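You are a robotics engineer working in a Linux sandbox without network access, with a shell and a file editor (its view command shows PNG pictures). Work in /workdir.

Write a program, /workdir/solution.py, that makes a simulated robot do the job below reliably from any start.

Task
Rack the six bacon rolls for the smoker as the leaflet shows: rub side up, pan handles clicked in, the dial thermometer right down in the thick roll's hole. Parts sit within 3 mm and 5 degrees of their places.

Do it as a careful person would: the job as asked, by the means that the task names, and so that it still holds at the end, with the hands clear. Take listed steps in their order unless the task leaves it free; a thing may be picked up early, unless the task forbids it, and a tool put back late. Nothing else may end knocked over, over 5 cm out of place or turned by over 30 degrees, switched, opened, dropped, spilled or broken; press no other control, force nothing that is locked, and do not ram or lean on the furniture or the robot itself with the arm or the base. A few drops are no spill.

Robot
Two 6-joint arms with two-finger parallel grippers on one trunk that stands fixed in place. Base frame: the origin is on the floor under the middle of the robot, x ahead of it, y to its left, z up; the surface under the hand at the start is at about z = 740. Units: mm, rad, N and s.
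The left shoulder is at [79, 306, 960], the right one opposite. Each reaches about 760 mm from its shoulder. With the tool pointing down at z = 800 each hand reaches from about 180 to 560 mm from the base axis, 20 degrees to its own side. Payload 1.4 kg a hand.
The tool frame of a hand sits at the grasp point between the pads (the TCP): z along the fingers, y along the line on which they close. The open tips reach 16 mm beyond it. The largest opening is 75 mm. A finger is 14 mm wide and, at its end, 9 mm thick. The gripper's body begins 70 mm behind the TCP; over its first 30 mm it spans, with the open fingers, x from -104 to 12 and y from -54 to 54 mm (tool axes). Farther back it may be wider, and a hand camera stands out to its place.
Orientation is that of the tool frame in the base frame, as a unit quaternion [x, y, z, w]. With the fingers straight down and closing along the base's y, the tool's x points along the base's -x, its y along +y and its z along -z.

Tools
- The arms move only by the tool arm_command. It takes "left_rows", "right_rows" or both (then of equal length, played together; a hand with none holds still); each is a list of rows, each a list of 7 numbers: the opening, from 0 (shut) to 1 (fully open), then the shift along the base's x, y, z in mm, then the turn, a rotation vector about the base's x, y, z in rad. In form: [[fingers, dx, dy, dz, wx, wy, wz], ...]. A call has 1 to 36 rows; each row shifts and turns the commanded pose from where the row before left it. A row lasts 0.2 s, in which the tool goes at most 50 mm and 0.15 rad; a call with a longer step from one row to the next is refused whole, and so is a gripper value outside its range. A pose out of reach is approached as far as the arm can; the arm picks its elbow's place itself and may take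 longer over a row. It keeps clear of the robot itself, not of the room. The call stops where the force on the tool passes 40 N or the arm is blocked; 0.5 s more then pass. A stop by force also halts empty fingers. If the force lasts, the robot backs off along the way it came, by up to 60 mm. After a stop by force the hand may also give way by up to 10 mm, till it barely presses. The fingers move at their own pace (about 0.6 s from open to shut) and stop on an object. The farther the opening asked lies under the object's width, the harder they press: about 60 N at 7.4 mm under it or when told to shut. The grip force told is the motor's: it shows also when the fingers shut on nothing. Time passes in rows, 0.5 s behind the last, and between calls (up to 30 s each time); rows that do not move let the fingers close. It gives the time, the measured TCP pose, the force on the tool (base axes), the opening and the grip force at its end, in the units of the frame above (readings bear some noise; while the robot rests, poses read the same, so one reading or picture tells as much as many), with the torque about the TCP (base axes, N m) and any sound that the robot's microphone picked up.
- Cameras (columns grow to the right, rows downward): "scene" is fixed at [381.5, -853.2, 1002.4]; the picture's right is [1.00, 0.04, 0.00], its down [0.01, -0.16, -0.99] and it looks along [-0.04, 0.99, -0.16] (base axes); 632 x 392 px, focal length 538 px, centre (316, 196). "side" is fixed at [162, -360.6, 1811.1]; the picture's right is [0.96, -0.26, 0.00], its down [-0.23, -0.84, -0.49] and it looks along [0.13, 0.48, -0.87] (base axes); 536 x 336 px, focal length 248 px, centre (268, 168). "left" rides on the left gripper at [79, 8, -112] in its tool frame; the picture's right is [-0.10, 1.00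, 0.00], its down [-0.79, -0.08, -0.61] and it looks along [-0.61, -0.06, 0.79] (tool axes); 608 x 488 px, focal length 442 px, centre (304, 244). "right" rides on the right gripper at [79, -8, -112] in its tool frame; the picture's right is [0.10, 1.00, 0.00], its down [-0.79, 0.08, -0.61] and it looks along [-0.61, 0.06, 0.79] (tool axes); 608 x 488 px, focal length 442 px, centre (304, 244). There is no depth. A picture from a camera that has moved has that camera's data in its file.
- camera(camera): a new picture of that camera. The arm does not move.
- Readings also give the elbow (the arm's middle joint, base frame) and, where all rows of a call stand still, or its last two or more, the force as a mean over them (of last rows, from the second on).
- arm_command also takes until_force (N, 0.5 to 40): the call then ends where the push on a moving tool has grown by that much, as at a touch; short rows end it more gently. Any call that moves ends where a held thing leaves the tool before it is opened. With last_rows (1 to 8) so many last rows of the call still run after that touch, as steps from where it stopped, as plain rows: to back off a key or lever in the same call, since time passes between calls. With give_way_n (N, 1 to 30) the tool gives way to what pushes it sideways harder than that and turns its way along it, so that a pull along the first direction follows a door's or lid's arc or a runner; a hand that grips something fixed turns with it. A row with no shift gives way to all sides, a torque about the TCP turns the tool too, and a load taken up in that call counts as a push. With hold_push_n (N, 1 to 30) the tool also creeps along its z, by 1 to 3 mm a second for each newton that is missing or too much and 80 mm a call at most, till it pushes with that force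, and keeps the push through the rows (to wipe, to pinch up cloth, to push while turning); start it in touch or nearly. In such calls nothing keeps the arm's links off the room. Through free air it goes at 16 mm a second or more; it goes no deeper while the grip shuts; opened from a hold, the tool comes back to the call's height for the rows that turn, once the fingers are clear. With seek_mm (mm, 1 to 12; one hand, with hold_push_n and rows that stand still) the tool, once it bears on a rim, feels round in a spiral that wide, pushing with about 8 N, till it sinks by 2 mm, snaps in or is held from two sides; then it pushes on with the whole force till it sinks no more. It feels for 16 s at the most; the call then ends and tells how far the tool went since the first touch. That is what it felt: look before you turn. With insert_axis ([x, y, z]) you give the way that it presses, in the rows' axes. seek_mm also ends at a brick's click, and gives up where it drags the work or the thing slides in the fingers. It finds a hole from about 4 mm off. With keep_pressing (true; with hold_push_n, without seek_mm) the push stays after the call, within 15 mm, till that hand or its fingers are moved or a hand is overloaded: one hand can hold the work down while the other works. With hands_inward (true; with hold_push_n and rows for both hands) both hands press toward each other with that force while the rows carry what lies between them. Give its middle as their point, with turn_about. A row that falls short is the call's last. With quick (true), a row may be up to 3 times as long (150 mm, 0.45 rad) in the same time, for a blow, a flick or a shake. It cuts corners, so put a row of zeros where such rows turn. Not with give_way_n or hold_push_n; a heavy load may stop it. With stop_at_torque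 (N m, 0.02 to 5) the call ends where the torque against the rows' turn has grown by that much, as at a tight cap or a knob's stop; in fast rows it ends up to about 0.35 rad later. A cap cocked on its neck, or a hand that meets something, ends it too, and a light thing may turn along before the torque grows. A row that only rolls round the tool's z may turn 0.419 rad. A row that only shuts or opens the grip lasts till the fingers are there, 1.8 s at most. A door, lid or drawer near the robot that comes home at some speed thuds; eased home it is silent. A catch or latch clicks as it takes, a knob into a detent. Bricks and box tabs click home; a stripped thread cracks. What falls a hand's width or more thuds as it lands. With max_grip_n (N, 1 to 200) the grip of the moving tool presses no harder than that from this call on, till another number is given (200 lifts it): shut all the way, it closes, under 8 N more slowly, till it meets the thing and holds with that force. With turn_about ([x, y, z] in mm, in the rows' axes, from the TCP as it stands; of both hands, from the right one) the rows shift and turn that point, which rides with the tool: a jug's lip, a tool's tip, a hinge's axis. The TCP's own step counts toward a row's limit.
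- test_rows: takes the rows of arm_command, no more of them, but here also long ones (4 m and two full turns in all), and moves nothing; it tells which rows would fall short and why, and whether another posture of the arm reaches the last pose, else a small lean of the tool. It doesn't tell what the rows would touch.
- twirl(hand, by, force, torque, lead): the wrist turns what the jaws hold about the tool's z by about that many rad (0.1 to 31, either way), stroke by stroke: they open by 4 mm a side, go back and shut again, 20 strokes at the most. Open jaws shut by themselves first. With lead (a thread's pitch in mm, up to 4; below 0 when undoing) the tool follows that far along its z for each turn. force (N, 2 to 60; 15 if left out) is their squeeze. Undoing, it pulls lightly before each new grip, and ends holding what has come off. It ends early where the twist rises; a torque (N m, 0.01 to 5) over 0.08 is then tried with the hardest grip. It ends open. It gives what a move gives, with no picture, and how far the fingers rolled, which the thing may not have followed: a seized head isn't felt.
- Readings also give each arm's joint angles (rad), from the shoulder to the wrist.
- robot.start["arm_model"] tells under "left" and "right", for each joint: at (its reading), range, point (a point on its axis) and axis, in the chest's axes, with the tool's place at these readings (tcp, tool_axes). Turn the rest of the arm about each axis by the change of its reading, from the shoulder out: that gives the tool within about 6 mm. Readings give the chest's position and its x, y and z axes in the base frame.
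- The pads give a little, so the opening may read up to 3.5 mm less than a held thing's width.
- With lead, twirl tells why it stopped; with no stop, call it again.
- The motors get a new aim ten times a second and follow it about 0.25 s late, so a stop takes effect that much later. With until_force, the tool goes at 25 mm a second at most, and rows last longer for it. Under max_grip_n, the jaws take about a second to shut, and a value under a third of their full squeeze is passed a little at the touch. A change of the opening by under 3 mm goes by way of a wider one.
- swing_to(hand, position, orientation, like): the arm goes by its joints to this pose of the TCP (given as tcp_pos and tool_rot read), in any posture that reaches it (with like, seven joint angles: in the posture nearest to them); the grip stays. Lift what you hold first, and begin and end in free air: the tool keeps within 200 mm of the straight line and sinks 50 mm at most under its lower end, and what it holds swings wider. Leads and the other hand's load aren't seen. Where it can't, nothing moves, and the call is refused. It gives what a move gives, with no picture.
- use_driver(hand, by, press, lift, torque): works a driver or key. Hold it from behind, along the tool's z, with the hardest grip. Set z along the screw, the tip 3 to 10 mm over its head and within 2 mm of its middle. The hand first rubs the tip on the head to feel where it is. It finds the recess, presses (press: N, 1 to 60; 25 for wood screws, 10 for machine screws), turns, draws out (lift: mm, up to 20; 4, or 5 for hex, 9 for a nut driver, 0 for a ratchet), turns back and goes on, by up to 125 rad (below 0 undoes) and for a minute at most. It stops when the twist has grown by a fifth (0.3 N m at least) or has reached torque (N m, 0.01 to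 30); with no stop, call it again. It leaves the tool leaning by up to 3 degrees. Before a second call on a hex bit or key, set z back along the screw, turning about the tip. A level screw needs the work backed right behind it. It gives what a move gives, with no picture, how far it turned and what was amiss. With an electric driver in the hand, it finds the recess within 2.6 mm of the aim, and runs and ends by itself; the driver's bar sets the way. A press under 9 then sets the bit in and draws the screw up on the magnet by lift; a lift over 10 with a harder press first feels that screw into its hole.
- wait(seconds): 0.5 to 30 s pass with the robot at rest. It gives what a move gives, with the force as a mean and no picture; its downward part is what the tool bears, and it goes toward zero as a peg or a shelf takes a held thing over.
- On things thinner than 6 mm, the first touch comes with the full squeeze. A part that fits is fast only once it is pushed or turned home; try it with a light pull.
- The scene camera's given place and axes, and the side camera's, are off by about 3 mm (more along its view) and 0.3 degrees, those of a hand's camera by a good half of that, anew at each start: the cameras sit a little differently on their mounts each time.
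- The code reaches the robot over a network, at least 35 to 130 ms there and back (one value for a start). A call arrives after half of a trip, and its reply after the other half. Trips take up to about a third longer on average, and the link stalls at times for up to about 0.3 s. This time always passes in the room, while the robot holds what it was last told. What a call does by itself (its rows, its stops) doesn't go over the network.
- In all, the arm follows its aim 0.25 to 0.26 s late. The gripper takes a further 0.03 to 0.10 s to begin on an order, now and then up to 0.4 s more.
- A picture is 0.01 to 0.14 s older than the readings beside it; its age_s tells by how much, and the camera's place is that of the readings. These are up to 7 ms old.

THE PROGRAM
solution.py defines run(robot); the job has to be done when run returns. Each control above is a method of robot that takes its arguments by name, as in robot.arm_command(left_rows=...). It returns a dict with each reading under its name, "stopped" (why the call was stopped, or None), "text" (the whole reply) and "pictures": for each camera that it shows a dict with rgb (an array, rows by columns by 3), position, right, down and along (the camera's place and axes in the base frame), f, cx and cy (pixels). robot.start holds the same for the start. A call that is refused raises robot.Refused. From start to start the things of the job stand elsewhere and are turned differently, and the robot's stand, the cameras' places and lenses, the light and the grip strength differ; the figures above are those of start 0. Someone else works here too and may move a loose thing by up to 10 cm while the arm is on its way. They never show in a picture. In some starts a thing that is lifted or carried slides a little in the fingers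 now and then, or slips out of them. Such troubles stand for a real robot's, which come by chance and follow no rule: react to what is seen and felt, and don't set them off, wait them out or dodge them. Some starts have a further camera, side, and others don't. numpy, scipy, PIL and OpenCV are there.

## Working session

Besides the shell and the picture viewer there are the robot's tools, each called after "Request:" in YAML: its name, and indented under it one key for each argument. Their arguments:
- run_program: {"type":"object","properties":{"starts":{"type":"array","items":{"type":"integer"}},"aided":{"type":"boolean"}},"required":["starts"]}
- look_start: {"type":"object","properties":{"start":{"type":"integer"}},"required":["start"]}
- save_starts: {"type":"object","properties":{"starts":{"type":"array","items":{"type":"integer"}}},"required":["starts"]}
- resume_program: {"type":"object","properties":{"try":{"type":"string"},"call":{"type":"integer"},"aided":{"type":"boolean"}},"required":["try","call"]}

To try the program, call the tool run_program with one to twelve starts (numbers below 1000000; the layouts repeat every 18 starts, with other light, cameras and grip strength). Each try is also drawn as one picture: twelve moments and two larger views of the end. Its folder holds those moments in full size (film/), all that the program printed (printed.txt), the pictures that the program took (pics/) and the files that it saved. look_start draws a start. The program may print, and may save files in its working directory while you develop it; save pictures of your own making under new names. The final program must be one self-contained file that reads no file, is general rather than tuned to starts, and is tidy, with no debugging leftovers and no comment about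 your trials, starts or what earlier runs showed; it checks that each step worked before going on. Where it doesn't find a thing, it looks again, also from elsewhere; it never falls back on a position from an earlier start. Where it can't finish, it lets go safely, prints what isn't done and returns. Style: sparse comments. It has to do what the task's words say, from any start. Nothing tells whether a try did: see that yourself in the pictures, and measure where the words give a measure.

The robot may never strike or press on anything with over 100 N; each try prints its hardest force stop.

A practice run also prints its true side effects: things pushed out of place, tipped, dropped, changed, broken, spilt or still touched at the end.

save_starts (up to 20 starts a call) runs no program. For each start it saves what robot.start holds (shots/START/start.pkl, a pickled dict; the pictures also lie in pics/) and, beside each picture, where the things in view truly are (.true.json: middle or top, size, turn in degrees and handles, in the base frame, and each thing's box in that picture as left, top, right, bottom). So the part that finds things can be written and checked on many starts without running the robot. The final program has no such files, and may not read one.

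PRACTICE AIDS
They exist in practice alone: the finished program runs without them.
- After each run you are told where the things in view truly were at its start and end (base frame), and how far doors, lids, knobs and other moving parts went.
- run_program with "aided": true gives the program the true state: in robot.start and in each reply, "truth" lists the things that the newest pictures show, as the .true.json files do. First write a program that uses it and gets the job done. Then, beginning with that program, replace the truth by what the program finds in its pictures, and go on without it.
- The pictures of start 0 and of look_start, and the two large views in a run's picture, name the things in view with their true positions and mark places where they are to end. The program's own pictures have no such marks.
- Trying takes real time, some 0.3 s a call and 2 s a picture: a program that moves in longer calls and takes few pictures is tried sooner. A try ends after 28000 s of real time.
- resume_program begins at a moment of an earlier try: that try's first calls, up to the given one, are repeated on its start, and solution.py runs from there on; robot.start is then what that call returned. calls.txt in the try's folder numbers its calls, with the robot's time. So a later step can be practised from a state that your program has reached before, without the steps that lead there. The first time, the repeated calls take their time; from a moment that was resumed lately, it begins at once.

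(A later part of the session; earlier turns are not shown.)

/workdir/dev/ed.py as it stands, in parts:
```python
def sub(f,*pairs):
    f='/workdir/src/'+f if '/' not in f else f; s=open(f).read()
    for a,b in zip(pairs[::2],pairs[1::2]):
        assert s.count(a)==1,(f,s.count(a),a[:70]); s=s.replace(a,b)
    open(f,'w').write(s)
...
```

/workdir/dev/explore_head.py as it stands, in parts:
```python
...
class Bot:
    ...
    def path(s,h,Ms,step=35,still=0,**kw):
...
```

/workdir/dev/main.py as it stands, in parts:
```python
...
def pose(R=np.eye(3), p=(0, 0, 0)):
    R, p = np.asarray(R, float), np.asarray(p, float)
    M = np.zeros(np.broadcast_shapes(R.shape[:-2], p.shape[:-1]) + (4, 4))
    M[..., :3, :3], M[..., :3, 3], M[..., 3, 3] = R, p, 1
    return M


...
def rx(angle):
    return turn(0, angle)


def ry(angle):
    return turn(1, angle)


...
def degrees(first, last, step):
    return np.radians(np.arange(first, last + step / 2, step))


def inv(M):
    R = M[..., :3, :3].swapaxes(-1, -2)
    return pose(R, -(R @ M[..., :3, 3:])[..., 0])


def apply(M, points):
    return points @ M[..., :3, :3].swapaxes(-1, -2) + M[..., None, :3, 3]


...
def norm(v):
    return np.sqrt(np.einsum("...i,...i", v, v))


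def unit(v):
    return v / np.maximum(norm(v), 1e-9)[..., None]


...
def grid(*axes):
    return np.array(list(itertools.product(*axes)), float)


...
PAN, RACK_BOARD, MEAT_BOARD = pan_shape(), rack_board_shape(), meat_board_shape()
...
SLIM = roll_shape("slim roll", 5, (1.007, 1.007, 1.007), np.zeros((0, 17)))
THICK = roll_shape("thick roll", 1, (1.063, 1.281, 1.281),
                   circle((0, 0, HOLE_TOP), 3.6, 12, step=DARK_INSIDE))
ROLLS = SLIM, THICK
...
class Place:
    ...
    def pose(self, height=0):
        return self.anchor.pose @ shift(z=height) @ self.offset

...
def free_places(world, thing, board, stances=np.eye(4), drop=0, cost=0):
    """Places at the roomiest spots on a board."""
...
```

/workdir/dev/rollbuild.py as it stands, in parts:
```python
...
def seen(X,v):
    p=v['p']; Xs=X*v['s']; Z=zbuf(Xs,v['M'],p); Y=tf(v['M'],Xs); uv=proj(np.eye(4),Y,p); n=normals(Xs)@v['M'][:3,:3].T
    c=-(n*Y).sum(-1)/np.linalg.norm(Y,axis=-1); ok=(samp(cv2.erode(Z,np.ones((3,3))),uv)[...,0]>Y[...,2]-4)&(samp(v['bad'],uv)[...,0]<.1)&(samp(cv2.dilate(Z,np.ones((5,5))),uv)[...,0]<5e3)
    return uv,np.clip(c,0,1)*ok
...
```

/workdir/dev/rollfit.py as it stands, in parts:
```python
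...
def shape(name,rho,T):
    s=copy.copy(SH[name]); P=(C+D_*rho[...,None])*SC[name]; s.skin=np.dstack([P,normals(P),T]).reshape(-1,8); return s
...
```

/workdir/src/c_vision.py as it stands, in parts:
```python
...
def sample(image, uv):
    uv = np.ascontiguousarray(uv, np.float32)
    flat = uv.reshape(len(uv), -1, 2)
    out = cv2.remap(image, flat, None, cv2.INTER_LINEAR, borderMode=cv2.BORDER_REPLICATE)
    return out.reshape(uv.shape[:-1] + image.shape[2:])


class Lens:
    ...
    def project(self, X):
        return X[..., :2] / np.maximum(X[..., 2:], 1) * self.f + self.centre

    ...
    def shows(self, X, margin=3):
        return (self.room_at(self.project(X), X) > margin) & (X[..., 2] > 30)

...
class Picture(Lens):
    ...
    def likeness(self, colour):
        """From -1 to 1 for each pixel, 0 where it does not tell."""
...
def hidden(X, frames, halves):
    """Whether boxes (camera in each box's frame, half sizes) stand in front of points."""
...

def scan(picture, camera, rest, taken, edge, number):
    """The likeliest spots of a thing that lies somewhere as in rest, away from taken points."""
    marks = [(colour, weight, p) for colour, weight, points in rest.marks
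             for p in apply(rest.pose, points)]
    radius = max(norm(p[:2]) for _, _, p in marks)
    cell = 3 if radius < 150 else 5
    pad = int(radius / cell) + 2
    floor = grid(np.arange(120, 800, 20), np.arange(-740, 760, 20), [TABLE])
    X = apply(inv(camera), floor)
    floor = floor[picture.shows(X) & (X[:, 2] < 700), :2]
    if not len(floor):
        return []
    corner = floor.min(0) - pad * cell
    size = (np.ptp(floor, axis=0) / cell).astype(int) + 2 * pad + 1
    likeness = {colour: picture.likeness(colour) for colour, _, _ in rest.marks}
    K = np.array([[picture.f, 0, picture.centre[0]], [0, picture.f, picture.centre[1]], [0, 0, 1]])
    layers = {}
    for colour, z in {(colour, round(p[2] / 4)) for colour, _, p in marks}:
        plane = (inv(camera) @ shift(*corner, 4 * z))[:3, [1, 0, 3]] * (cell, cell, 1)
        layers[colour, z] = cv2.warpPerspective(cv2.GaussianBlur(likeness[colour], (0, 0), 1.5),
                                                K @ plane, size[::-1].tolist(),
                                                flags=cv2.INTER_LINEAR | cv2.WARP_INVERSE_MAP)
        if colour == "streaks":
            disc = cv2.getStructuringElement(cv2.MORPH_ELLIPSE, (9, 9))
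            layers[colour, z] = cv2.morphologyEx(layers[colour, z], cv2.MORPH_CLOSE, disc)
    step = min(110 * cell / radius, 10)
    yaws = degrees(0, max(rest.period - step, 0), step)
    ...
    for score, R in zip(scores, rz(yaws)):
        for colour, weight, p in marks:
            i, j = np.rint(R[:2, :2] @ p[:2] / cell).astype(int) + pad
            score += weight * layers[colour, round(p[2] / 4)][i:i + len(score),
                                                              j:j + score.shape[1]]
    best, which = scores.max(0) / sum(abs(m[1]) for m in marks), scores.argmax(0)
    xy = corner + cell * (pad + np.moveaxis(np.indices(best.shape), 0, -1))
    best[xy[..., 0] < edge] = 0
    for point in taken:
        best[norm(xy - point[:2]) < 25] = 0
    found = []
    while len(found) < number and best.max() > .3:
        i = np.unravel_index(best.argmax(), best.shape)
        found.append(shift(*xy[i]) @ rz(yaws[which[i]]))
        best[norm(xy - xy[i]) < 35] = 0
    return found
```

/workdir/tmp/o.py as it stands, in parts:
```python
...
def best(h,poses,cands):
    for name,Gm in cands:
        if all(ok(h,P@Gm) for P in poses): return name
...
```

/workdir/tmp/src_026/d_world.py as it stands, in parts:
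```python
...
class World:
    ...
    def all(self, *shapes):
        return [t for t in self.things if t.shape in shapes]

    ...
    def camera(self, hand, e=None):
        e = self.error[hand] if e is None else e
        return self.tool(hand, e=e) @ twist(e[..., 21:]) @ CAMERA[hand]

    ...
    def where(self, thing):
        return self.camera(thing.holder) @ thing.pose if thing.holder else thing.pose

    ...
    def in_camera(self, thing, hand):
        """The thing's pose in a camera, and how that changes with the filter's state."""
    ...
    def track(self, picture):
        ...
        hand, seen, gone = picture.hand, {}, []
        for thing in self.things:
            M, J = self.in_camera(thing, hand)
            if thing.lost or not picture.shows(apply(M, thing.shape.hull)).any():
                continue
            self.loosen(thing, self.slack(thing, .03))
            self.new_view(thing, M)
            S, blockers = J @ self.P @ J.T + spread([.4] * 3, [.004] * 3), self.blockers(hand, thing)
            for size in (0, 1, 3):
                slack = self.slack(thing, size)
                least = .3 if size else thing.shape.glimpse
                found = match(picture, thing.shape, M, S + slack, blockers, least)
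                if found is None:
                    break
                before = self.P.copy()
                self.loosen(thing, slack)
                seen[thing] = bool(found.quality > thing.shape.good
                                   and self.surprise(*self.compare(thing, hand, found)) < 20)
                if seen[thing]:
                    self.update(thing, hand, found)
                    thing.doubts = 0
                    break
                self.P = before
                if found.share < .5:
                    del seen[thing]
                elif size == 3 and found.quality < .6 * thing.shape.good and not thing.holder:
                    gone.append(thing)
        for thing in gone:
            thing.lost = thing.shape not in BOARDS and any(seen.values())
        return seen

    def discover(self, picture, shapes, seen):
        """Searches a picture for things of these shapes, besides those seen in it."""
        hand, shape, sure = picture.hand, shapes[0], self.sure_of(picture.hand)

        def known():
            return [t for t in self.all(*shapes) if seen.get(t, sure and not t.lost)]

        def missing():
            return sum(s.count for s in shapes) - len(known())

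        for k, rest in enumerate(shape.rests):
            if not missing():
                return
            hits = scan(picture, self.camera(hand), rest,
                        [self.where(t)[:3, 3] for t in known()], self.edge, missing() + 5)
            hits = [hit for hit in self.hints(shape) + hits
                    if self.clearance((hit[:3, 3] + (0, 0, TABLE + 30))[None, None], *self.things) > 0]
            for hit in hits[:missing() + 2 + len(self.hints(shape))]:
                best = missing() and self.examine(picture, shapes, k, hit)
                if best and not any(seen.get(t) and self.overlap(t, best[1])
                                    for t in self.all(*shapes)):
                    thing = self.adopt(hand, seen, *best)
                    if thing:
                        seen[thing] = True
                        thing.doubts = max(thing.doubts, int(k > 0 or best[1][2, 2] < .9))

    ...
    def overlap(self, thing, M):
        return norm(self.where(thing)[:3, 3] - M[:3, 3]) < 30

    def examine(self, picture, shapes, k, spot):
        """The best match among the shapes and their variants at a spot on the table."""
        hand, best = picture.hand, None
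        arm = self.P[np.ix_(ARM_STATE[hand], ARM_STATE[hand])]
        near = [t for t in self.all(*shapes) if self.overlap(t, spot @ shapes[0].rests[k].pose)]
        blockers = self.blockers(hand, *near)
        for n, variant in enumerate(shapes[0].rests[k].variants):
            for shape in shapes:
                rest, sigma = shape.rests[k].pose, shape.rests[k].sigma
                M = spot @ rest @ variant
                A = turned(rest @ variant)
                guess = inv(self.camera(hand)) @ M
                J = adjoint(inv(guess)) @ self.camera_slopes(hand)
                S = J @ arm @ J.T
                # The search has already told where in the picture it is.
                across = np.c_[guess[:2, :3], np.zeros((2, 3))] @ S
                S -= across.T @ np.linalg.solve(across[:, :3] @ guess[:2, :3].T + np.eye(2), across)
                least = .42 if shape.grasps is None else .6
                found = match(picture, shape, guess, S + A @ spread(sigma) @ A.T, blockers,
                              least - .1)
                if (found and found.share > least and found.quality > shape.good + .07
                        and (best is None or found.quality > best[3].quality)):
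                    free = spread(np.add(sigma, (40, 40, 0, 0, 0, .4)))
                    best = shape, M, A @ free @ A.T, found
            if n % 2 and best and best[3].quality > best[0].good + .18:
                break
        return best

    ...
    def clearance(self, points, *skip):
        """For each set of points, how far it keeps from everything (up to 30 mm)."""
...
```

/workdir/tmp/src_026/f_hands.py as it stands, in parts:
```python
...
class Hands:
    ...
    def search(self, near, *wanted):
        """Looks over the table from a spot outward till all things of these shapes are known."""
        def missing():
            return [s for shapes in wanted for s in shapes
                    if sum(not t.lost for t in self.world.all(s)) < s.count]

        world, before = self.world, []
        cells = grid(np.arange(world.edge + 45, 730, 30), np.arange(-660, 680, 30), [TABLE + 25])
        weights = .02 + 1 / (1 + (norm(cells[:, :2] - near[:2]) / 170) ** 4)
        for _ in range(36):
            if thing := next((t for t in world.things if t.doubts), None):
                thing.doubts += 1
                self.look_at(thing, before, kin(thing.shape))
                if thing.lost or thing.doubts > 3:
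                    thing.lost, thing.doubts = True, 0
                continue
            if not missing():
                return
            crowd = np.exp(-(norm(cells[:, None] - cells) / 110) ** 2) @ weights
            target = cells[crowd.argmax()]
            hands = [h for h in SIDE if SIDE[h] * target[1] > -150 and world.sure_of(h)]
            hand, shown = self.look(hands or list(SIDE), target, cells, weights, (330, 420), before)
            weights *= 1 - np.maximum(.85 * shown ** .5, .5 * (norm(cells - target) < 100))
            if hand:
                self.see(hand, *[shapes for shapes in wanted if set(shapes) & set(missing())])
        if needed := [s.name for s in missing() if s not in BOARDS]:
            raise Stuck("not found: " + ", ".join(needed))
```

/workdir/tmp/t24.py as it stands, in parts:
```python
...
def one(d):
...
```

```bash
cd /workdir && cat src/g_job.py; cat dev/tail.py; cat tmp/t24.py
```

```text
# ---------------------------------------------------------------- picking and placing

class Worker(Hands):
    def locate(self, thing):
        """Looks at a thing from other sides, and searches for it if it is not there."""
        before, last = [], thing.pose
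        for _ in range(2):
            if thing.lost or self.look_at(thing, before):
                break
        else:
            thing.lost = True
        if thing.lost:
            self.search(last[:3, 3], kin(thing.shape))

    def approach(self, hand, goal, *things):
        """Travels to goal() and makes sure that the things which it rests on are still there."""
        first = goal()
        self.travel(hand, first)
        seen = self.see(hand)
        found = any(seen.get(thing) for thing in things)
        if not found:
            self.locate(things[0])
        far, angle = gap(first, goal())
        if any(t.lost for t in self.world.things) and not self.world.held(hand):
            raise Mishap("something has moved")
        if far > 20 or angle > .2:
            raise Mishap(f"the {things[0].shape.name} has moved")
        if not found:
            self.travel(hand, goal())
            self.see(hand)

    def watch(self, hand, thing):
        if self.see(hand).get(thing) is False:
            thing.lost = True
            raise Mishap(f"the {thing.shape.name} is gone")

    def way_in(self, thing, hand, tool, width):
        """The opening, and the direction in the tool frame, that leave the fingers most room."""
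        world, openings = self.world, open_for(width, np.array([14, 11, 8]))
        clear = world.clearance(apply(tool, [hand_points(hand, o) for o in openings]), thing)
        opening = openings[np.minimum(clear, 3).round().argmax()]
        ways = ry(np.radians([0, 12, -12, 24, -24]))[:, :3, 2]
        tools = tool @ pose(p=np.linspace(-10 * ways, -RUN_UP * ways, 7))
        clear = world.clearance(apply(tools.reshape(-1, 4, 4), hand_points(hand, opening)))
        room = np.minimum(clear, 8).reshape(7, -1).sum(0) - 4 * abs(ways[:, 0])
        q = world.joints_for(hand, tools[-1])
        fair = (joint_room(q) > min(joint_room(q[0]), .1) - .02) & allowed(hand, q)
        return opening, ways[np.where(fair, room, -np.inf).argmax()]

    def pick(self, thing, hand, grasp, width):
        world, shape = self.world, thing.shape
        opening, way = self.way_in(thing, hand, thing.pose @ grasp, width)
        self.fingers[hand] = opening / FULL_OPENING
        self.last_goal = hand, thing.pose @ grasp
        self.approach(hand, lambda: thing.pose @ grasp @ pose(p=-RUN_UP * way), thing)
        for distance in (25, 0):
            self.settle(hand, thing.pose @ grasp @ pose(p=-distance * way), 2)
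            self.watch(hand, thing)
        self.settle(hand, thing.pose @ grasp, 1.2)
        self.set_fingers(hand, 0, max_grip_n=shape.squeeze)
        if abs(self.width(hand) + 1.5 - width) > 3 + width / 6:
            self.set_fingers(hand, opening)
            thing.lost = True
            raise Mishap(f"missed the {shape.name}")
        up = thing.pose[:3, 2] if shape.plugs and thing.pose[2, 2] > .9 else np.array(UP)
        world.hand_over(thing, hand)
        thing.width = self.width(hand)
        if self.move(hand, pose(p=lift(shape) * up) @ world.tool(hand), pace=6):
            raise Mishap(f"the {shape.name} is caught")
        A = adjoint(inv(world.in_tool(thing)))
        world.loosen(thing, A @ CLOSING @ A.T)
        self.see(hand)

    def tool_over(self, thing, place, height):
        return place.pose(height) @ inv(self.world.in_tool(thing))

    def off(self, thing, place):
        """How far the thing's feet are beside their place, and how far above it."""
        miss = apply(inv(place.anchor.pose) @ self.world.where(thing), place.feet(thing.shape))
        miss -= apply(place.offset, place.feet(thing.shape))
        return norm(miss[:, :2]).max(), miss[:, 2].mean()

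    def line_up(self, thing, place, height, tolerance):
        for _ in range(3):
            feet = apply(self.world.in_tool(thing), place.feet(thing.shape))
            self.settle(thing.holder, self.tool_over(thing, place, height), .8 * tolerance, feet)
            self.watch(thing.holder, place.anchor)
            aside, above = self.off(thing, place)
            if aside < tolerance and abs(above - height) < 2.5:
                return

    def lower(self, thing, place, height):
        """Goes down without correcting for what stops it. Gives the height that it got to."""
        self.move(thing.holder, self.tool_over(thing, place, height), pace=3, touching=True)
        return self.off(thing, place)[1]

    def lay(self, thing, place):
        """Brings a thing to just over its place, so that it drags nothing; True if it is there."""
        self.line_up(thing, place, thing.shape.depth + 4 if thing.shape is RACK else 9, 2.5)
        self.line_up(thing, place, 2, 1.2 if place.final else 2.5)
        return self.off(thing, place)[1] < 6

    def plug(self, thing, place):
        """Pushes a thing's pins right down into their holes; True if that worked."""
        depth = thing.shape.depth + place.deeper
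        for _ in range(3):
            self.line_up(thing, place, depth + 4, 1)
            self.sounds.clear()
            if self.lower(thing, place, depth - 8) < depth - 3.5:
                for push in (-5, -9, -13):
                    down = self.lower(thing, place, push) < 1.5
                    if self.clicked() if thing.shape is HANDLE else down:
                        return True
            self.move(thing.holder, self.tool_over(thing, place, depth + 8), pace=4)
            self.world.loosen(thing, self.world.slack(thing, 1))
            self.see(thing.holder)
        return False

    def clicked(self):
        return self.sounds[-1:] == ["snap"]

    def put(self, thing, place, *landmarks):
        world, shape, hand = self.world, thing.shape, thing.holder
        world.loosen(thing, world.slack(thing, .15))
        self.last_goal = hand, self.tool_over(thing, place, 0)
        self.approach(hand, lambda: self.tool_over(thing, place, shape.depth + place.deeper + 30),
                      place.anchor, *landmarks)
        if not (self.plug if shape.plugs and place.offset[2, 2] > .9 else self.lay)(thing, place):
            raise Mishap(f"the {shape.name} does not go down")
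        self.let_go(hand)
        if place.final and not shape.plugs:
            world.rests(thing, place.anchor, place.offset[2, 3])

    def let_go(self, hand):
        thing, tool = self.world.held(hand), self.world.tool(hand)
        self.world.hand_over(thing, None)
        self.set_fingers(hand, max(self.width(hand) + 9, 36))
        self.move(hand, tool @ shift(z=-60), pace=8)
        self.world.loosen(thing, self.world.slack(thing, .7))
        if not self.see(hand).get(thing):
            self.locate(thing)

    def back_off(self):
        if self.last_goal:
            self.world.sore[self.last_goal[0]].append(self.last_goal[1])
        self.last_goal = None
        for hand in SIDE.keys() - self.parked:
            tool = self.world.tool(hand)
            if tool[2, 3] < TABLE + 150:
                with suppress(Mishap):
                    away = shift(z=40) @ tool if self.world.held(hand) else tool @ shift(z=-50)
                    self.move(hand, away, pace=8)


# ---------------------------------------------------------------- the job

@dataclass(eq=False)
class Slot:
    name: str
    shape: Shape
    offset: np.ndarray          # in the pan, or for the thermometer in the thick roll
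    on: "Slot" = None


ROW = 60.4
FAR_RACK = Slot("far rack", RACK, shift(ROW, 0, PAN_FLOOR))
NEAR_RACK = Slot("near rack", RACK, shift(-ROW, 0, PAN_FLOOR))
THICK_ROLL = Slot("thick roll", THICK, shift(-ROW, 0, 41), NEAR_RACK)
STEPS = [[FAR_RACK, NEAR_RACK],
         [Slot("far right roll", SLIM, shift(ROW, -78, 36), FAR_RACK),
          Slot("far middle roll", SLIM, shift(ROW, 0, 36), FAR_RACK),
          Slot("far left roll", SLIM, shift(ROW, 78, 36), FAR_RACK),
          Slot("near right roll", SLIM, shift(-ROW, -78, 36), NEAR_RACK),
          Slot("near left roll", SLIM, shift(-ROW, 78, 36), NEAR_RACK)],
         [THICK_ROLL],
         [Slot("thermometer", THERMOMETER, shift(z=HOLE_TOP + 81 - THERMOMETER.depth), THICK_ROLL)],
         [Slot("left handle", HANDLE, shift(0, 139, 8 + GRIP)),
          Slot("right handle", HANDLE, shift(0, -139, 8 + GRIP))]]
SLOTS = sum(STEPS, [])


class Job(Worker):
    def __init__(self, robot):
        super().__init__(robot)
        self.done, self.tries = {}, Counter()

    @property
    def pan(self):
        return self.world.all(PAN)[0]

    def survey(self):
        world = self.world
        for hand in SIDE:
            self.park(hand)
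        self.search(np.array([420, 0]), [PAN])
        self.face_pan()
        # The table begins before the pan, and the leaflet leans back behind it.
        world.edge = self.pan.pose[0, 3] - 215
        world.fences.append((np.array([[100, 0, 150, 100, 380, 150, 0]], float),
                             shift(*self.pan.pose[:2, 3], TABLE) @ shift(200) @ ry(.45)))
        for hand, wanted in (("left", (ROLLS, [THERMOMETER], [MEAT_BOARD])),
                             ("right", ([RACK], [HANDLE], [RACK_BOARD]))):
            before, matched = [], 0
            while matched < 2 and len(before) < 8:
                matched += bool(self.look_at(self.pan, before, [PAN], hands=[hand]))
            self.search(self.pan.pose[:2, 3] + (0, 330 * SIDE[hand]), *wanted)

    def face_pan(self):
        if self.pan.pose[0, 0] < 0:
            self.world.reframe(self.pan, rz(np.pi))

    def find_lost(self):
        """Searches for what has been moved. What was in the pan has gone along with it."""
        world, pan = self.world, self.pan
        if pan.lost or any(t.lost for t in self.done.values()):
            old = pan.pose
            self.locate(pan)
            self.face_pan()
            if gap(old, pan.pose)[0] > 8:
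                for thing in self.done.values():
                    if thing.lost or self.miss(thing, self.slot_of(thing)) > 2:
                        world.reset(thing, pan.pose @ inv(old) @ thing.pose, world.slack(thing, 3))
        for thing in world.things:
            if thing.lost:
                self.locate(thing)
        self.face_pan()

    def slot_of(self, thing):
        return next(slot for slot in self.done if self.done[slot] is thing)

    def targets(self, slot, final=True):
        if slot.shape is THERMOMETER:
            roll, = self.world.all(THICK)
            return [Place(roll, slot.offset @ M, final) for M in rz(degrees(0, 345, 15))]
        offset = slot.offset
        if slot.on in self.done:
            # A roll goes halfway between its place in the pan and its place on the rack.
            rack = inv(self.pan.pose) @ self.done[slot.on].pose
            cradle = rack @ (0, offset[1, 3] * np.sign(rack[1, 1]), 0, 1)
            offset = shift(*np.clip(cradle - offset[:, 3], -4, 4)[:2] / 2) @ offset
        return [Place(self.pan, offset @ M, final) for M in HEADINGS[:1 + slot.shape.two_way]]

    def in_the_way(self, slot):
        """The loose things that reach into a slot, the farthest from it first."""
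        M = self.targets(slot)[0].pose()
        points = apply(M, slot.shape.hull)
        things = [t for t in self.movable() if t not in self.done.values()
                  and box_distance(apply(inv(t.pose), points), t.shape.boxes).min() < 0]
        return sorted(things, key=lambda t: -gap(t.pose, M)[0])

    def fits(self, thing, slot):
        return thing.shape is slot.shape and all(t is thing for t in self.in_the_way(slot))

    def movable(self):
        return [t for t in self.world.things
                if t.shape.grasps is not None and not (t.holder or t.lost)]

    def rider(self, thing):
        """The topmost thing that lies on this one, if there is any."""
        reach = (*abs(thing.shape.hull).max(0)[:2] + 5, 140)
        above = [t for t in self.movable() if t.pose[2, 3] > thing.pose[2, 3] + 15
                 and all(abs((inv(thing.pose) @ t.pose)[:3, 3]) < reach)]
        return not thing.shape.plugs and max(above, key=lambda t: t.pose[2, 3], default=None)

    def spare_places(self, thing, slot):
        """Where a thing can be set down, to be taken anew or by the other hand."""
        world, shape = self.world, thing.shape
        places = [place for other in SLOTS if shape.two_way and other is not slot
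                  and other not in self.done and self.fits(thing, other)
                  for place in self.targets(other, final=False)]
        for board in world.all(RACK_BOARD if shape.two_way else MEAT_BOARD):
            if shape is HANDLE:
                other, = (t.pose[:3, 3] for t in world.all(HANDLE) if t is not thing)
                places += [Place(board, M)
                           for M in chain(pose(p=HANDLE_BLOCKS + (0, 0, GRIP - 22)), QUARTERS[1::2])
                           if norm(other - (board.pose @ M)[:3, 3]) > 60]
            elif shape is THERMOMETER:
                spins = rz(degrees(0, 330, 30))
                places += [Place(board, shift(*BLOCK[:2], 99) @ M, deeper=30) for M in spins]
                places += free_places(world, thing, board, ry(np.pi / 2) @ spins, cost=STEP_COST)
            else:
                places += free_places(world, thing, board)
        return places

    def righting_places(self, thing):
        """Places at which a roll is more upright; from a small tilt it rolls back by itself."""
        places = [place for board in self.world.all(MEAT_BOARD) for place in
                  free_places(self.world, thing, board, rx(degrees(-120, 120, 15)), drop=6)]
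        for place in places:
            place.cost = 60 * max(np.arccos(place.offset[2, 2]) - .45, 0)
        return places

    def plan(self, thing, slot, choose):
        """The next move towards a slot, or with None to anywhere out of the way."""
        world = self.world
        if thing.shape in ROLLS and world.where(thing)[2, 2] < .7:
            return self.relay(thing, self.righting_places(thing), (), choose)
        if slot is None or not self.fits(thing, slot):
            return self.relay(thing, self.spare_places(thing, slot), (), choose)
        choice = choose(Plan(world, thing, self.targets(slot)))
        if choice[0] > 2 * STEP_COST:
            return self.relay(thing, self.targets(slot), self.spare_places(thing, slot), choose)
        return choice

    def relay(self, thing, goals, stops, choose):
        """Plans with ever smaller margins till there is a way."""
        for leeway in range(3):
            choice = choose(Plan(self.world, thing, goals, stops, leeway))
            if choice[0] < np.inf:
                break
        return choice

    def miss(self, thing, slot):
        """How far a thing is off a slot, as a share of what is allowed."""
        places, M = self.targets(slot), self.world.where(thing)
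        if slot.shape.plugs:
            aside, above = min(self.off(thing, place) for place in places)
            return max(aside / 7, abs(above) / 3.5)
        far, angle = gap(np.array([place.pose() for place in places]), M)
        return np.maximum(far / 3, angle / np.radians(5)).min()

    def in_place(self, thing, slot, limit):
        """Whether a thing sits well enough; in doubt, it is looked at from other sides."""
        limit, before = min(limit + .05 * self.tries[slot], 1.15), []
        while limit < self.miss(thing, slot) < 2 and len(before) < 2:
            if self.look_at(thing, before) is None:
                break
        return self.miss(thing, slot) < limit

    def take_one(self, things, slot):
        """Picks up the thing that is the easiest to bring to the slot."""
        if len(things) > 1:
            things.sort(key=lambda t: Plan(self.world, t, self.targets(slot)).pick()[0])
        for thing in things:
            cost, *how = self.plan(thing, slot, Plan.pick)
            if cost < np.inf:
                self.done = {s: t for s, t in self.done.items() if t is not thing}
                return self.pick(thing, *how)
        self.tries[slot] += 3
        self.locate(things[0])
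        raise Mishap(f"found no way to take the {things[0].shape.name}")

    def set_down(self, thing, slot):
        cost, place = self.plan(thing, slot, Plan.put)
        if cost == np.inf:
            cost, place = self.plan(thing, None, Plan.put)
        if cost == np.inf:
            raise Stuck(f"found no place for the {thing.shape.name}")
        landmarks = [t for t in self.world.things
                     if t is not thing and not t.lost and place.anchor.shape is not THICK
                     and (t in self.done.values()) == (place.anchor is self.pan)]
        self.put(thing, place, *landmarks)
        if place.final:
            if not self.in_place(thing, slot, .7) or thing.shape is HANDLE and not self.clicked():
                raise Mishap("it does not sit right")
            self.done[slot] = thing
            if slot.on:
                self.check(slot.on, .95)

    def check(self, slot, limit):
        if not self.in_place(self.done[slot], slot, limit):
            print(f"{slot.name}: it is out of place")
            del self.done[slot]

    def work_on(self, slot):
        world = self.world
        self.find_lost()
        if not any(t.holder for t in world.things):
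            loose = [t for t in world.all(slot.shape) if t not in self.done.values()]
            in_pan = [t for t in loose if abs((inv(self.pan.pose) @ t.pose)[:2, 3]).max() < 160]
            things = self.in_the_way(slot)[:1] or in_pan or loose
            self.take_one([t for t in things if not self.rider(t)] or [self.rider(things[0])], slot)
        self.set_down(next(t for t in world.things if t.holder), slot)

    def inspect(self, step):
        """Looks over the work so far from both sides, and reopens the slots that are not right."""
        before = []
        for thing in self.done.values():
            self.world.loosen(thing, self.world.slack(thing, .4))
        for hand in SIDE:
            self.look_at(self.pan, before, hands=[hand])
        self.find_lost()
        for slot in list(self.done):
            self.check(slot, .75 if slot in step else .95)

    def finish(self):
        for step in STEPS:
            slots, checked = SLOTS[:SLOTS.index(step[-1]) + 1], False
            while (slot := next((s for s in slots if s not in self.done), None)) or not checked:
                if self.tries[slot] >= 14:
                    raise Stuck("too many tries")
                try:
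                    if slot:
                        self.work_on(slot)
                    else:
                        self.inspect(step)
                    checked = not slot
                except Mishap as mishap:
                    print(f"{slot.name if slot else 'check'}: {mishap}")
                    self.back_off()
                self.tries[slot] += 1

    def leave(self):
        """Sets down whatever is held, and takes the hands away."""
        for hand in SIDE:
            with suppress(Mishap, Stuck):
                if self.world.held(hand):
                    self.set_down(self.world.held(hand), None)
            with suppress(Mishap, Stuck):
                if self.world.held(hand):
                    self.command(hand, np.tile((0, 0, -8, 0, 0, 0), (36, 1)), until_force=12)
                    self.let_go(hand)
        self.back_off()
        for hand in SIDE:
            with suppress(Mishap):
                self.park(hand)


def run(robot):
    job = Job(robot)
    try:
        job.survey()
        job.finish()
    except (Stuck, Mishap) as why:
        print(f"Stopped: {why}. Not done:", ", ".join(s.name for s in SLOTS if s not in job.done))
    job.leave()


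# ================================================================ development only
import pickle, time, traceback
np.set_printoptions(precision=1, suppress=True, linewidth=200)
NAMES = {'pan': 'blue drip pan', 'rack': 'wire cradle rack', 'slim roll': 'slim bacon roll', 'thick roll': 'thick bacon roll', 'thermometer': 'dial meat thermometer', 'handle': 'red pan handle', 'rack board': 'rack board', 'meat board': 'white meat board'}
MID = {'pan': 15, 'rack': 13.5, 'thermometer': -40.5, 'handle': -31, 'rack board': 18, 'meat board': 40}
LOG = dict(calls=[], sees=[]); MATCHES = []
def note(*a): print(*a, file=open('notes.txt', 'a'))
def snapshot(w):
    return dict(error={h: e.copy() for h, e in w.error.items()}, P=w.P.astype('f4'), joints=dict(w.joints), fences=list(w.fences), things=[(t.shape.name, t.pose.copy(), t.holder, t.lost) for t in w.things], extra=[(t.bias, t.eye, t.width) for t in w.things])
def short(t, w): return f"{t.shape.name.replace(' roll','').replace(' board','B').replace('mometer','')}{w.all(t.shape).index(t) if t.shape.count > 1 else ''}"
class Tap:
    def __init__(s, robot): s.r = robot; s.n = 0; s.start = robot.start; s.Refused = robot.Refused; s.truth = None
    def __getattr__(s, name):
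        def call(**kw):
            r = getattr(s.r, name)(**kw); s.n += 1
            if name == 'camera': s.truth = r.get('truth'); s.data = r['pictures'][kw['camera']]
            else:
                LOG['calls'].append((s.n, name, kw, {k: v for k, v in r.items() if k not in ('pictures', 'truth')}))
                ex = [l for l in r['text'].split('\n') if not l.startswith(('left_', 'right_', 'chest', 'time', 'left joints', 'right joints', 'stops so far'))]
                h = 'left' if 'left_rows' in kw else 'right'
                if ex: note(f'   #{s.n}', ' | '.join(ex)[:260], 'F', r[h + '_ft_force'])
            return r
        return call
_match = match
def match(picture, shape, guess, *a):
    m = _match(picture, shape, guess, *a); MATCHES.append((shape.name, guess, m and (m.pose, m.quality, m.share))); return m
_see = Hands.see
def see(self, hand, *wanted):
    w = self.world; pre = snapshot(w); MATCHES.clear(); t0 = time.process_time(); seen = _see(self, hand, *wanted); tap = self.robot
    LOG['sees'].append(dict(n=tap.n, hand=hand, mount=self.mount[hand], pre=pre, post=snapshot(w), width=self.width(hand), truth=tap.truth, matches=list(MATCHES), wanted=[[s.name for s in ss] for ss in wanted], data={k: v for k, v in tap.data.items() if k != 'rgb'}))
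    out = []; pan = w.all(PAN); tp = [t for t in tap.truth or [] if t['name'] == NAMES['pan']]
    if tp: tap.pan = shift(*tp[0]['centre'][:2], TABLE) @ rz(np.radians(tp[0]['yaw'] + 90))
    for t, ok in seen.items():
        M = inv(w.camera(hand)) @ w.where(t); ms = [m[2] for m in MATCHES if m[0] == t.shape.name and m[2] and norm(m[2][0][:3, 3] - M[:3, 3]) < 30]
        s = short(t, w) + ('' if ok else '!!') + (f' {max(m[1] for m in ms):.2f}/{ms[-1][2]:.1f}' + '*' * min(len(ms) - 1, 2) if ms else '')
        tr = [u for u in tap.truth or [] if u['name'] == NAMES[t.shape.name]]
        if tr and pan and 'pan' in tap.__dict__ and t.shape is not PAN:
            G = tap.pan @ inv(pan[0].pose)
            if G[0, 0] < 0: G = tap.pan @ rz(np.pi) @ inv(pan[0].pose)
            W = G @ w.where(t) @ shift(z=MID.get(t.shape.name, 0)); u = min(tr, key=lambda u: norm(u['centre'] - W[:3, 3])); e = W[:3, 3] - u['centre']
            per = 180 if t.shape.name in ('rack', 'handle') else 360
            ey = 0 if t.shape is THERMOMETER else (np.degrees(np.arctan2(W[1, 0], W[0, 0])) - u['yaw'] - 90 + per / 2) % per - per / 2
            et = np.degrees(np.arccos(min(W[2, 2], 1))) - u['tilt']
            if abs(e).max() > 1.3 or abs(ey) > 1.5 or abs(et) > 2.5 or t.holder: s += f' ({e[0]:.1f},{e[1]:.1f},{e[2]:.1f};{ey:.0f},{et:.0f})'
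        out.append(s)
    note(f' #{tap.n} {hand[0]} {time.process_time() - t0:.1f}s', ', '.join(out)); return seen
Hands.see = see
def vd(M): v = untwist(M); return np.r_[v[:3], np.degrees(v[3:])]
def traced(name, say):
    f = getattr(Job, name)
    def g(self, *a, **k):
        note(name.upper(), say(self, *a, **k)); return f(self, *a, **k)
    setattr(Job, name, g)
traced('work_on', lambda s, slot, *a: slot.name)
traced('locate', lambda s, t: short(t, s.world))
traced('inspect', lambda s, step: step[0].name)
traced('back_off', lambda s: '')
traced('pick', lambda s, t, h, g, w: f'{short(t, s.world)} {h} w={w:.0f} at {t.pose[:3, 3]} z={(t.pose @ g)[:3, 2].round(2).tolist()} y={(t.pose @ g)[:3, 1].round(2).tolist()}')
traced('put', lambda s, t, p, *a: f'{short(t, s.world)} w={s.width(t.holder)} final={p.final} at {p.pose()[:3, 3]} z={(p.pose() @ inv(s.world.in_tool(t)))[:3, 2].round(2).tolist()} intool {s.world.in_tool(t)[:3, 3]}')
_put = Job.put
def put(self, t, p, *a):
    self.robot.cur = (t, p, self)
    try: return _put(self, t, p, *a)
    finally: self.robot.cur = None; note('  => off', vd(inv(p.pose()) @ self.world.where(t)))
Job.put = put
_move = Hands.move
def move(self, hand, tool, *a, **k):
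    r = _move(self, hand, tool, *a, **k); cur = self.robot.__dict__.get('cur')
    if cur and cur[0].holder: note(f'     m#{self.robot.n}', vd(inv(cur[1].pose()) @ self.world.where(cur[0])), 'F', self.reply[hand + '_ft_force'])
    return r
Hands.move = move
_run = run
def Mishap_init(s, *a): note('MISHAP', *a); Exception.__init__(s, *a)
Mishap.__init__ = Mishap_init
def run(robot):
    try: _run(Tap(robot))
    except Exception: print(traceback.format_exc())
    pickle.dump(LOG, open('log.pkl', 'wb'))
"""discovery of tipped rolls in their samples"""
import sys; sys.path.insert(0,'/workdir/dev')
from replay import *
from multiprocessing import Pool
cv2.setNumThreads(1)
D=pickle.load(open('tmp/rt.pkl','rb')); Ls={r:load(r) for r in {d['run'] for d in D}}
def one(d):
    s=byn(Ls[d['run']],d['n']); w=restore(s['post']); p=pic(d); h=d['hand']; W=w.camera(h)@d['M']
    for t in w.all(THICK): t.lost=True
    w.things=[t for t in w.things if t.shape is not SLIM or norm(t.pose[:3,3]-W[:3,3])>40]
    sc=[]
    for rest in SLIM.rests:
        hits=scan(p,w.camera(h),rest,[t.pose[:3,3] for t in w.all(SLIM)],w.edge,6)
        k=[i for i,H in enumerate(hits) if norm(H[:2,3]-W[:2,3])<35]; sc.append((k[0],round(norm(hits[k[0]][:2,3]-W[:2,3])),round(np.degrees(np.arccos(abs(hits[k[0]][:3,0]@W[:3,0]))))) if k else None)
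    t0=time.time(); seen={}; w.discover(p,ROLLS,seen)
    return f"{d['run']} {d['n']} d={norm(d['M'][:3,3]):.0f} {sc} {time.time()-t0:.0f}s "+' '.join(f"{t.shape.name} {gap(t.pose,w.camera(h)@d['M'])[0]:.0f}mm {np.degrees(gap(t.pose,W)[1]):.0f}deg" for t in seen)
with Pool(2) as p: print('\n'.join(p.map(one,[d for d in D if d['run'][:3] in sys.argv[1:]])))
```

```bash
cd /workdir && cp -r src tmp/src_028 && cat > tmp/e30.py <<'EOF'
import sys; sys.path.insert(0,'dev')
from ed import *
sub('src/c_vision.py',
'''    """The likeliest spots of a thing that lies somewhere as in rest, away from taken points."""''',
'''    """The likeliest spots of a thing that lies somewhere as in rest, outside the taken hulls."""''',
'''    likeness = {colour: picture.likeness(colour) for colour, _, _ in rest.marks}
''',
'''    likeness = {colour: picture.likeness(colour) for colour, _, _ in rest.marks}
    for image, hull in itertools.product(likeness.values(), taken):
        uv = picture.project(apply(inv(camera), hull)).clip(-2000, 2000)
        cv2.fillConvexPoly(image, cv2.convexHull(uv.astype(np.int32)), -.3)
''',
'''    for point in taken:
        best[norm(xy - point[:2]) < 25] = 0
''', '',
'''def scan(picture,''',
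'''def wrong_roll(picture, shape, M, blockers):
    """Whether the picture shows a hole in a slim roll, or none in the thick one."""
    X = apply(M, grid(*[np.arange(-6, 7, 1.5)] * 2, [shape.boxes[0, 5] - 1.5]))
    if unit(inv(M)[:3, 3])[2] < .4 or not all(picture.shows(X) & ~hidden(X, *blockers)):
        return False
    return (np.sort(sample(picture.colour, picture.project(X))[:, 0])[3] < -25) != (shape is THICK)


def scan(picture,''')
sub('src/d_world.py',
'''            hits = scan(picture, self.camera(hand), rest,
                        [self.where(t)[:3, 3] for t in known()], self.edge, missing() + 5)
''',
'''            taken = [apply(self.where(t), t.shape.hull) for t in known()]
            hits = scan(picture, self.camera(hand), rest, taken, self.edge, missing() + 5)
''',
'''                if best and not any(seen.get(t) and self.overlap(t, best[1])
                                    for t in self.all(*shapes)):
''',
'''                if best and not any(self.in_line(t, hand, best[3]) for t in known()):
''',
'''    def examine(self,''',
'''    def in_line(self, thing, hand, found):
        sight = unit(found.pose[:3, 3])
        return norm(np.cross(self.in_camera(thing, hand)[0][:3, 3], sight)) < 25

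    def floats(self, thing):
        return self.clearance(apply(thing.pose, thing.shape.hull)[None], thing)[0] > 16

    def examine(self,''',
'''                        and (best is None or found.quality > best[3].quality)):
''',
'''                        and (best is None or found.quality > best[3].quality)
                        and not (shape in ROLLS and wrong_roll(picture, shape, found.pose, blockers))):
''',
'''            for size in (0, 1, 3):
                slack = self.slack(thing, size)
''',
'''            best = 0
            for size in (0, 1, 3):
                slack = self.slack(thing, size)
''',
'''                self.P = before
                if found.share < .5:
                    del seen[thing]
                elif size == 3 and found.quality < .6 * thing.shape.good and not thing.holder:
''',
'''                self.P, best = before, max(best, found.quality / thing.shape.good)
                if found.share < .5 or .72 < best < 1:
                    del seen[thing]
                elif size == 3 and best < .6 and not thing.holder:
''')
sub('src/f_hands.py',
'''                if thing.lost or thing.doubts > 3:
''',
'''                if thing.lost or thing.doubts > 3 or not thing.doubts and world.floats(thing):
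''')
sub('src/g_job.py',
'''        places = [place for board in self.world.all(MEAT_BOARD) for place in
                  free_places(self.world, thing, board, rx(degrees(-120, 120, 15)), drop=6)]
''',
'''        stances = np.vstack([rx(degrees(-75, 75, 15)), ry(np.radians([90, -90]))])
        places = [place for board in self.world.all(MEAT_BOARD)
                  for place in free_places(self.world, thing, board, stances, drop=6)]
''')
sub('tmp/t24.py','[t.pose[:3,3] for t in w.all(SLIM)]','[apply(t.pose,t.shape.hull) for t in w.all(SLIM)]')
EOF
python tmp/e30.py && python dev/build.py dev/tail.py && cat dev/replay.py | head -60 && grep -l "scan(" tmp/*.py dev/*.py; time python tmp/t24.py 019 023 026
```

```text
import sys,pickle,glob,os,time; sys.path.insert(0,'/workdir/dev')
import build; open(f'/workdir/tmp/_m{os.getpid()}','w').write(build.source()); os.replace(f'/workdir/tmp/_m{os.getpid()}','/workdir/dev/main.py')
import main; from main import *
from util import mont,draw,vecd
np.set_printoptions(precision=2,suppress=True,linewidth=200)
SH={s.name:s for s in (PAN,RACK_BOARD,MEAT_BOARD,RACK,HANDLE,THERMOMETER,SLIM,THICK)}
NAMES = {'pan': 'blue drip pan', 'rack': 'wire cradle rack', 'slim roll': 'slim bacon roll', 'thick roll': 'thick bacon roll', 'thermometer': 'dial meat thermometer', 'handle': 'red pan handle', 'rack board': 'rack board', 'meat board': 'white meat board'}
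MID = {'pan': 15, 'rack': 13.5, 'thermometer': -40.5, 'handle': -31, 'rack board': 18, 'meat board': 40}
def rundir(r): return glob.glob(f'/workdir/runs/{r}*')[0]
def load(r):
    d=rundir(r); L=pickle.load(open(d+'/log.pkl','rb'))
    for s,f in zip(L['sees'],sorted(f for f in glob.glob(d+'/pics/*.png') if '/000_' not in f)): s['file']=f
    return L
def restore(s):
    if 'extra' not in s:
        n=len(s['things']); i=np.r_[np.arange(54),(54+12*np.arange(n)[:,None]+np.arange(6)).ravel()]; P=np.eye(54+12*n); P[np.ix_(i,i)]=s['P']; s=dict(s,P=P,extra=[(np.zeros(6),0,0)]*n)
    w=World(); w.error={h:e.copy() for h,e in s['error'].items()}; w.P=s['P'].astype(float); w.joints=dict(s['joints']); w.fences=list(s['fences'])
    w.things=[Thing(SH[n],M.copy(),*(54+12*i+np.arange(12).reshape(2,6)),*s['extra'][i][:2],holder=h,lost=l) for i,(n,M,h,l) in enumerate(s['things'])]; return w
def data(s): return dict(s['data'],rgb=np.ascontiguousarray(cv2.imread(s['file'])[...,::-1]))
def pic(s): return Picture(data(s),s['hand'],s['width'])
def readq(s):
    d=s['data']; u,_,v=np.linalg.svd(np.c_[d['right'],d['down'],d['along']]); return backward(s['hand'],pose(u@v,d['position'])@inv(s.get('mount',CAMERA[s['hand']])))
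NOB=(np.zeros((0,4,4)),np.zeros((0,3)))
def paint(im,p,shape,M,blockers=NOB,col=(0,255,0),sc=1):
    v=View(p,shape,M,blockers,6)
    if v.empty: return
    X=apply(M,v.edges[:,:3]); uv=p.project(X); al=unit(p.project(apply(M,v.edges[:,:3]+v.edges[:,3:6]*.1))-uv); n=al[:,::-1]*(1,-1); w=v.edges[:,15]*p.f/X[:,2]
    for k in range(len(uv)):
        for s in ((-1,1) if w[k]>0 else (0,)): draw(im,np.array([uv[k]+s*w[k]*n[k]+u*al[k]*1.5 for u in (-1,1)]),col,sc)
def overlay(s,w=None,sc=1):
    w=w or restore(s['post']); p=pic(s); im=cv2.imread(s['file']); im=cv2.resize(im,None,fx=sc,fy=sc,interpolation=cv2.INTER_CUBIC)
    for t in w.things:
        M=w.in_camera(t,s['hand'])[0]
        if not t.lost and p.shows(apply(M,t.shape.hull)).any(): paint(im,p,t.shape,M,w.blockers(s['hand'],t),(0,255,255) if t.holder else (0,255,0),sc)
    return im
def byn(L,n): return next(s for s in L['sees'] if s['n']==n)
if __name__=='__main__':
    ims=[];lab=[];sc=float(os.environ.get('SC',.8)); raw=os.environ.get('RAW')
    for a in sys.argv[1:]:
        r,ns=a.split(':'); L=load(r)
        for n in ns.split(','): s=byn(L,int(n)); ims.append(cv2.imread(s['file'])[:410] if raw else overlay(s)[:410]); lab.append(r+':'+n)
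    mont(ims,min(len(ims),int(os.environ.get('C',3))),sc=sc,labels=lab)
tmp/e3.py
tmp/e30.py
tmp/e7.py
tmp/t11.py
tmp/t15.py
tmp/t24.py
dev/main.py
019_start12 13 d=435 [None, (1, 6, 0), (1, 21, 0), None] 11s thick roll 10mm 4deg
019_start12 25 d=441 [(0, 34, 66), (0, 15, 12), (2, 33, 64), None] 9s thick roll 4mm 5deg
019_start12 33 d=377 [(0, 14, 0), (0, 18, 15), (0, 9, 10), (1, 13, 7)] 3s thick roll 5mm 1deg
019_start12 136 d=345 [None, (0, 31, 27), (0, 23, 17), (0, 29, 7)] 9s thick roll 10mm 5deg
019_start12 205 d=209 [(0, 10, 0), (1, 17, 12), (0, 19, 10), None] 2s thick roll 5mm 1deg
019_start12 207 d=169 [(0, 6, 20), (1, 15, 17), (0, 25, 20), None] 27s thick roll 6mm 5deg
019_start12 209 d=148 [(1, 7, 79), (0, 11, 17), (0, 34, 15), None] 15s thick roll 5mm 15deg
023_start12 13 d=438 [None, (0, 3, 0), (0, 22, 0), None] 2s thick roll 9mm 5deg
023_start12 33 d=420 [(0, 10, 5), (0, 10, 5), (0, 9, 0), (1, 27, 7)] 3s thick roll 4mm 3deg
023_start16 14 d=412 [(0, 21, 6), (0, 25, 1), (0, 28, 1), (1, 31, 13)] 6s thick roll 5mm 1deg
023_start16 22 d=364 [None, (0, 21, 4), (2, 22, 77), None] 4s thick roll 7mm 10deg
023_start16 30 d=319 [(0, 2, 1), (0, 10, 9), (0, 27, 9), None] 2s thick roll 2mm 2deg
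026_start16 16 d=407 [(0, 21, 1), (0, 25, 1), (0, 26, 4), (1, 29, 13)] 3s thick roll 4mm 4deg
026_start16 28 d=330 [(0, 33, 77), (0, 13, 6), (0, 32, 13), None] 4s thick roll 4mm 1deg
026_start16 36 d=374 [None, (0, 14, 9), (0, 32, 19), None] 4s thick roll 2mm 2deg
026_start16 54 d=400 [None, (0, 21, 6), (2, 32, 57), None] 5s thick roll 5mm 4deg
026_start16 60 d=357 [(0, 33, 62), (0, 24, 4), (2, 27, 37), (1, 22, 13)] 1s thick roll 8mm 6deg
026_start16 76 d=284 [(0, 17, 23), (0, 7, 4), (0, 30, 1), None] 4s thick roll 3mm 1deg
026_start16 92 d=314 [(1, 26, 9), (0, 20, 29), (2, 24, 72), None] 6s thick roll 9mm 17deg
real	1m6.781s
user	2m10.446s
sys	0m0.713s
```

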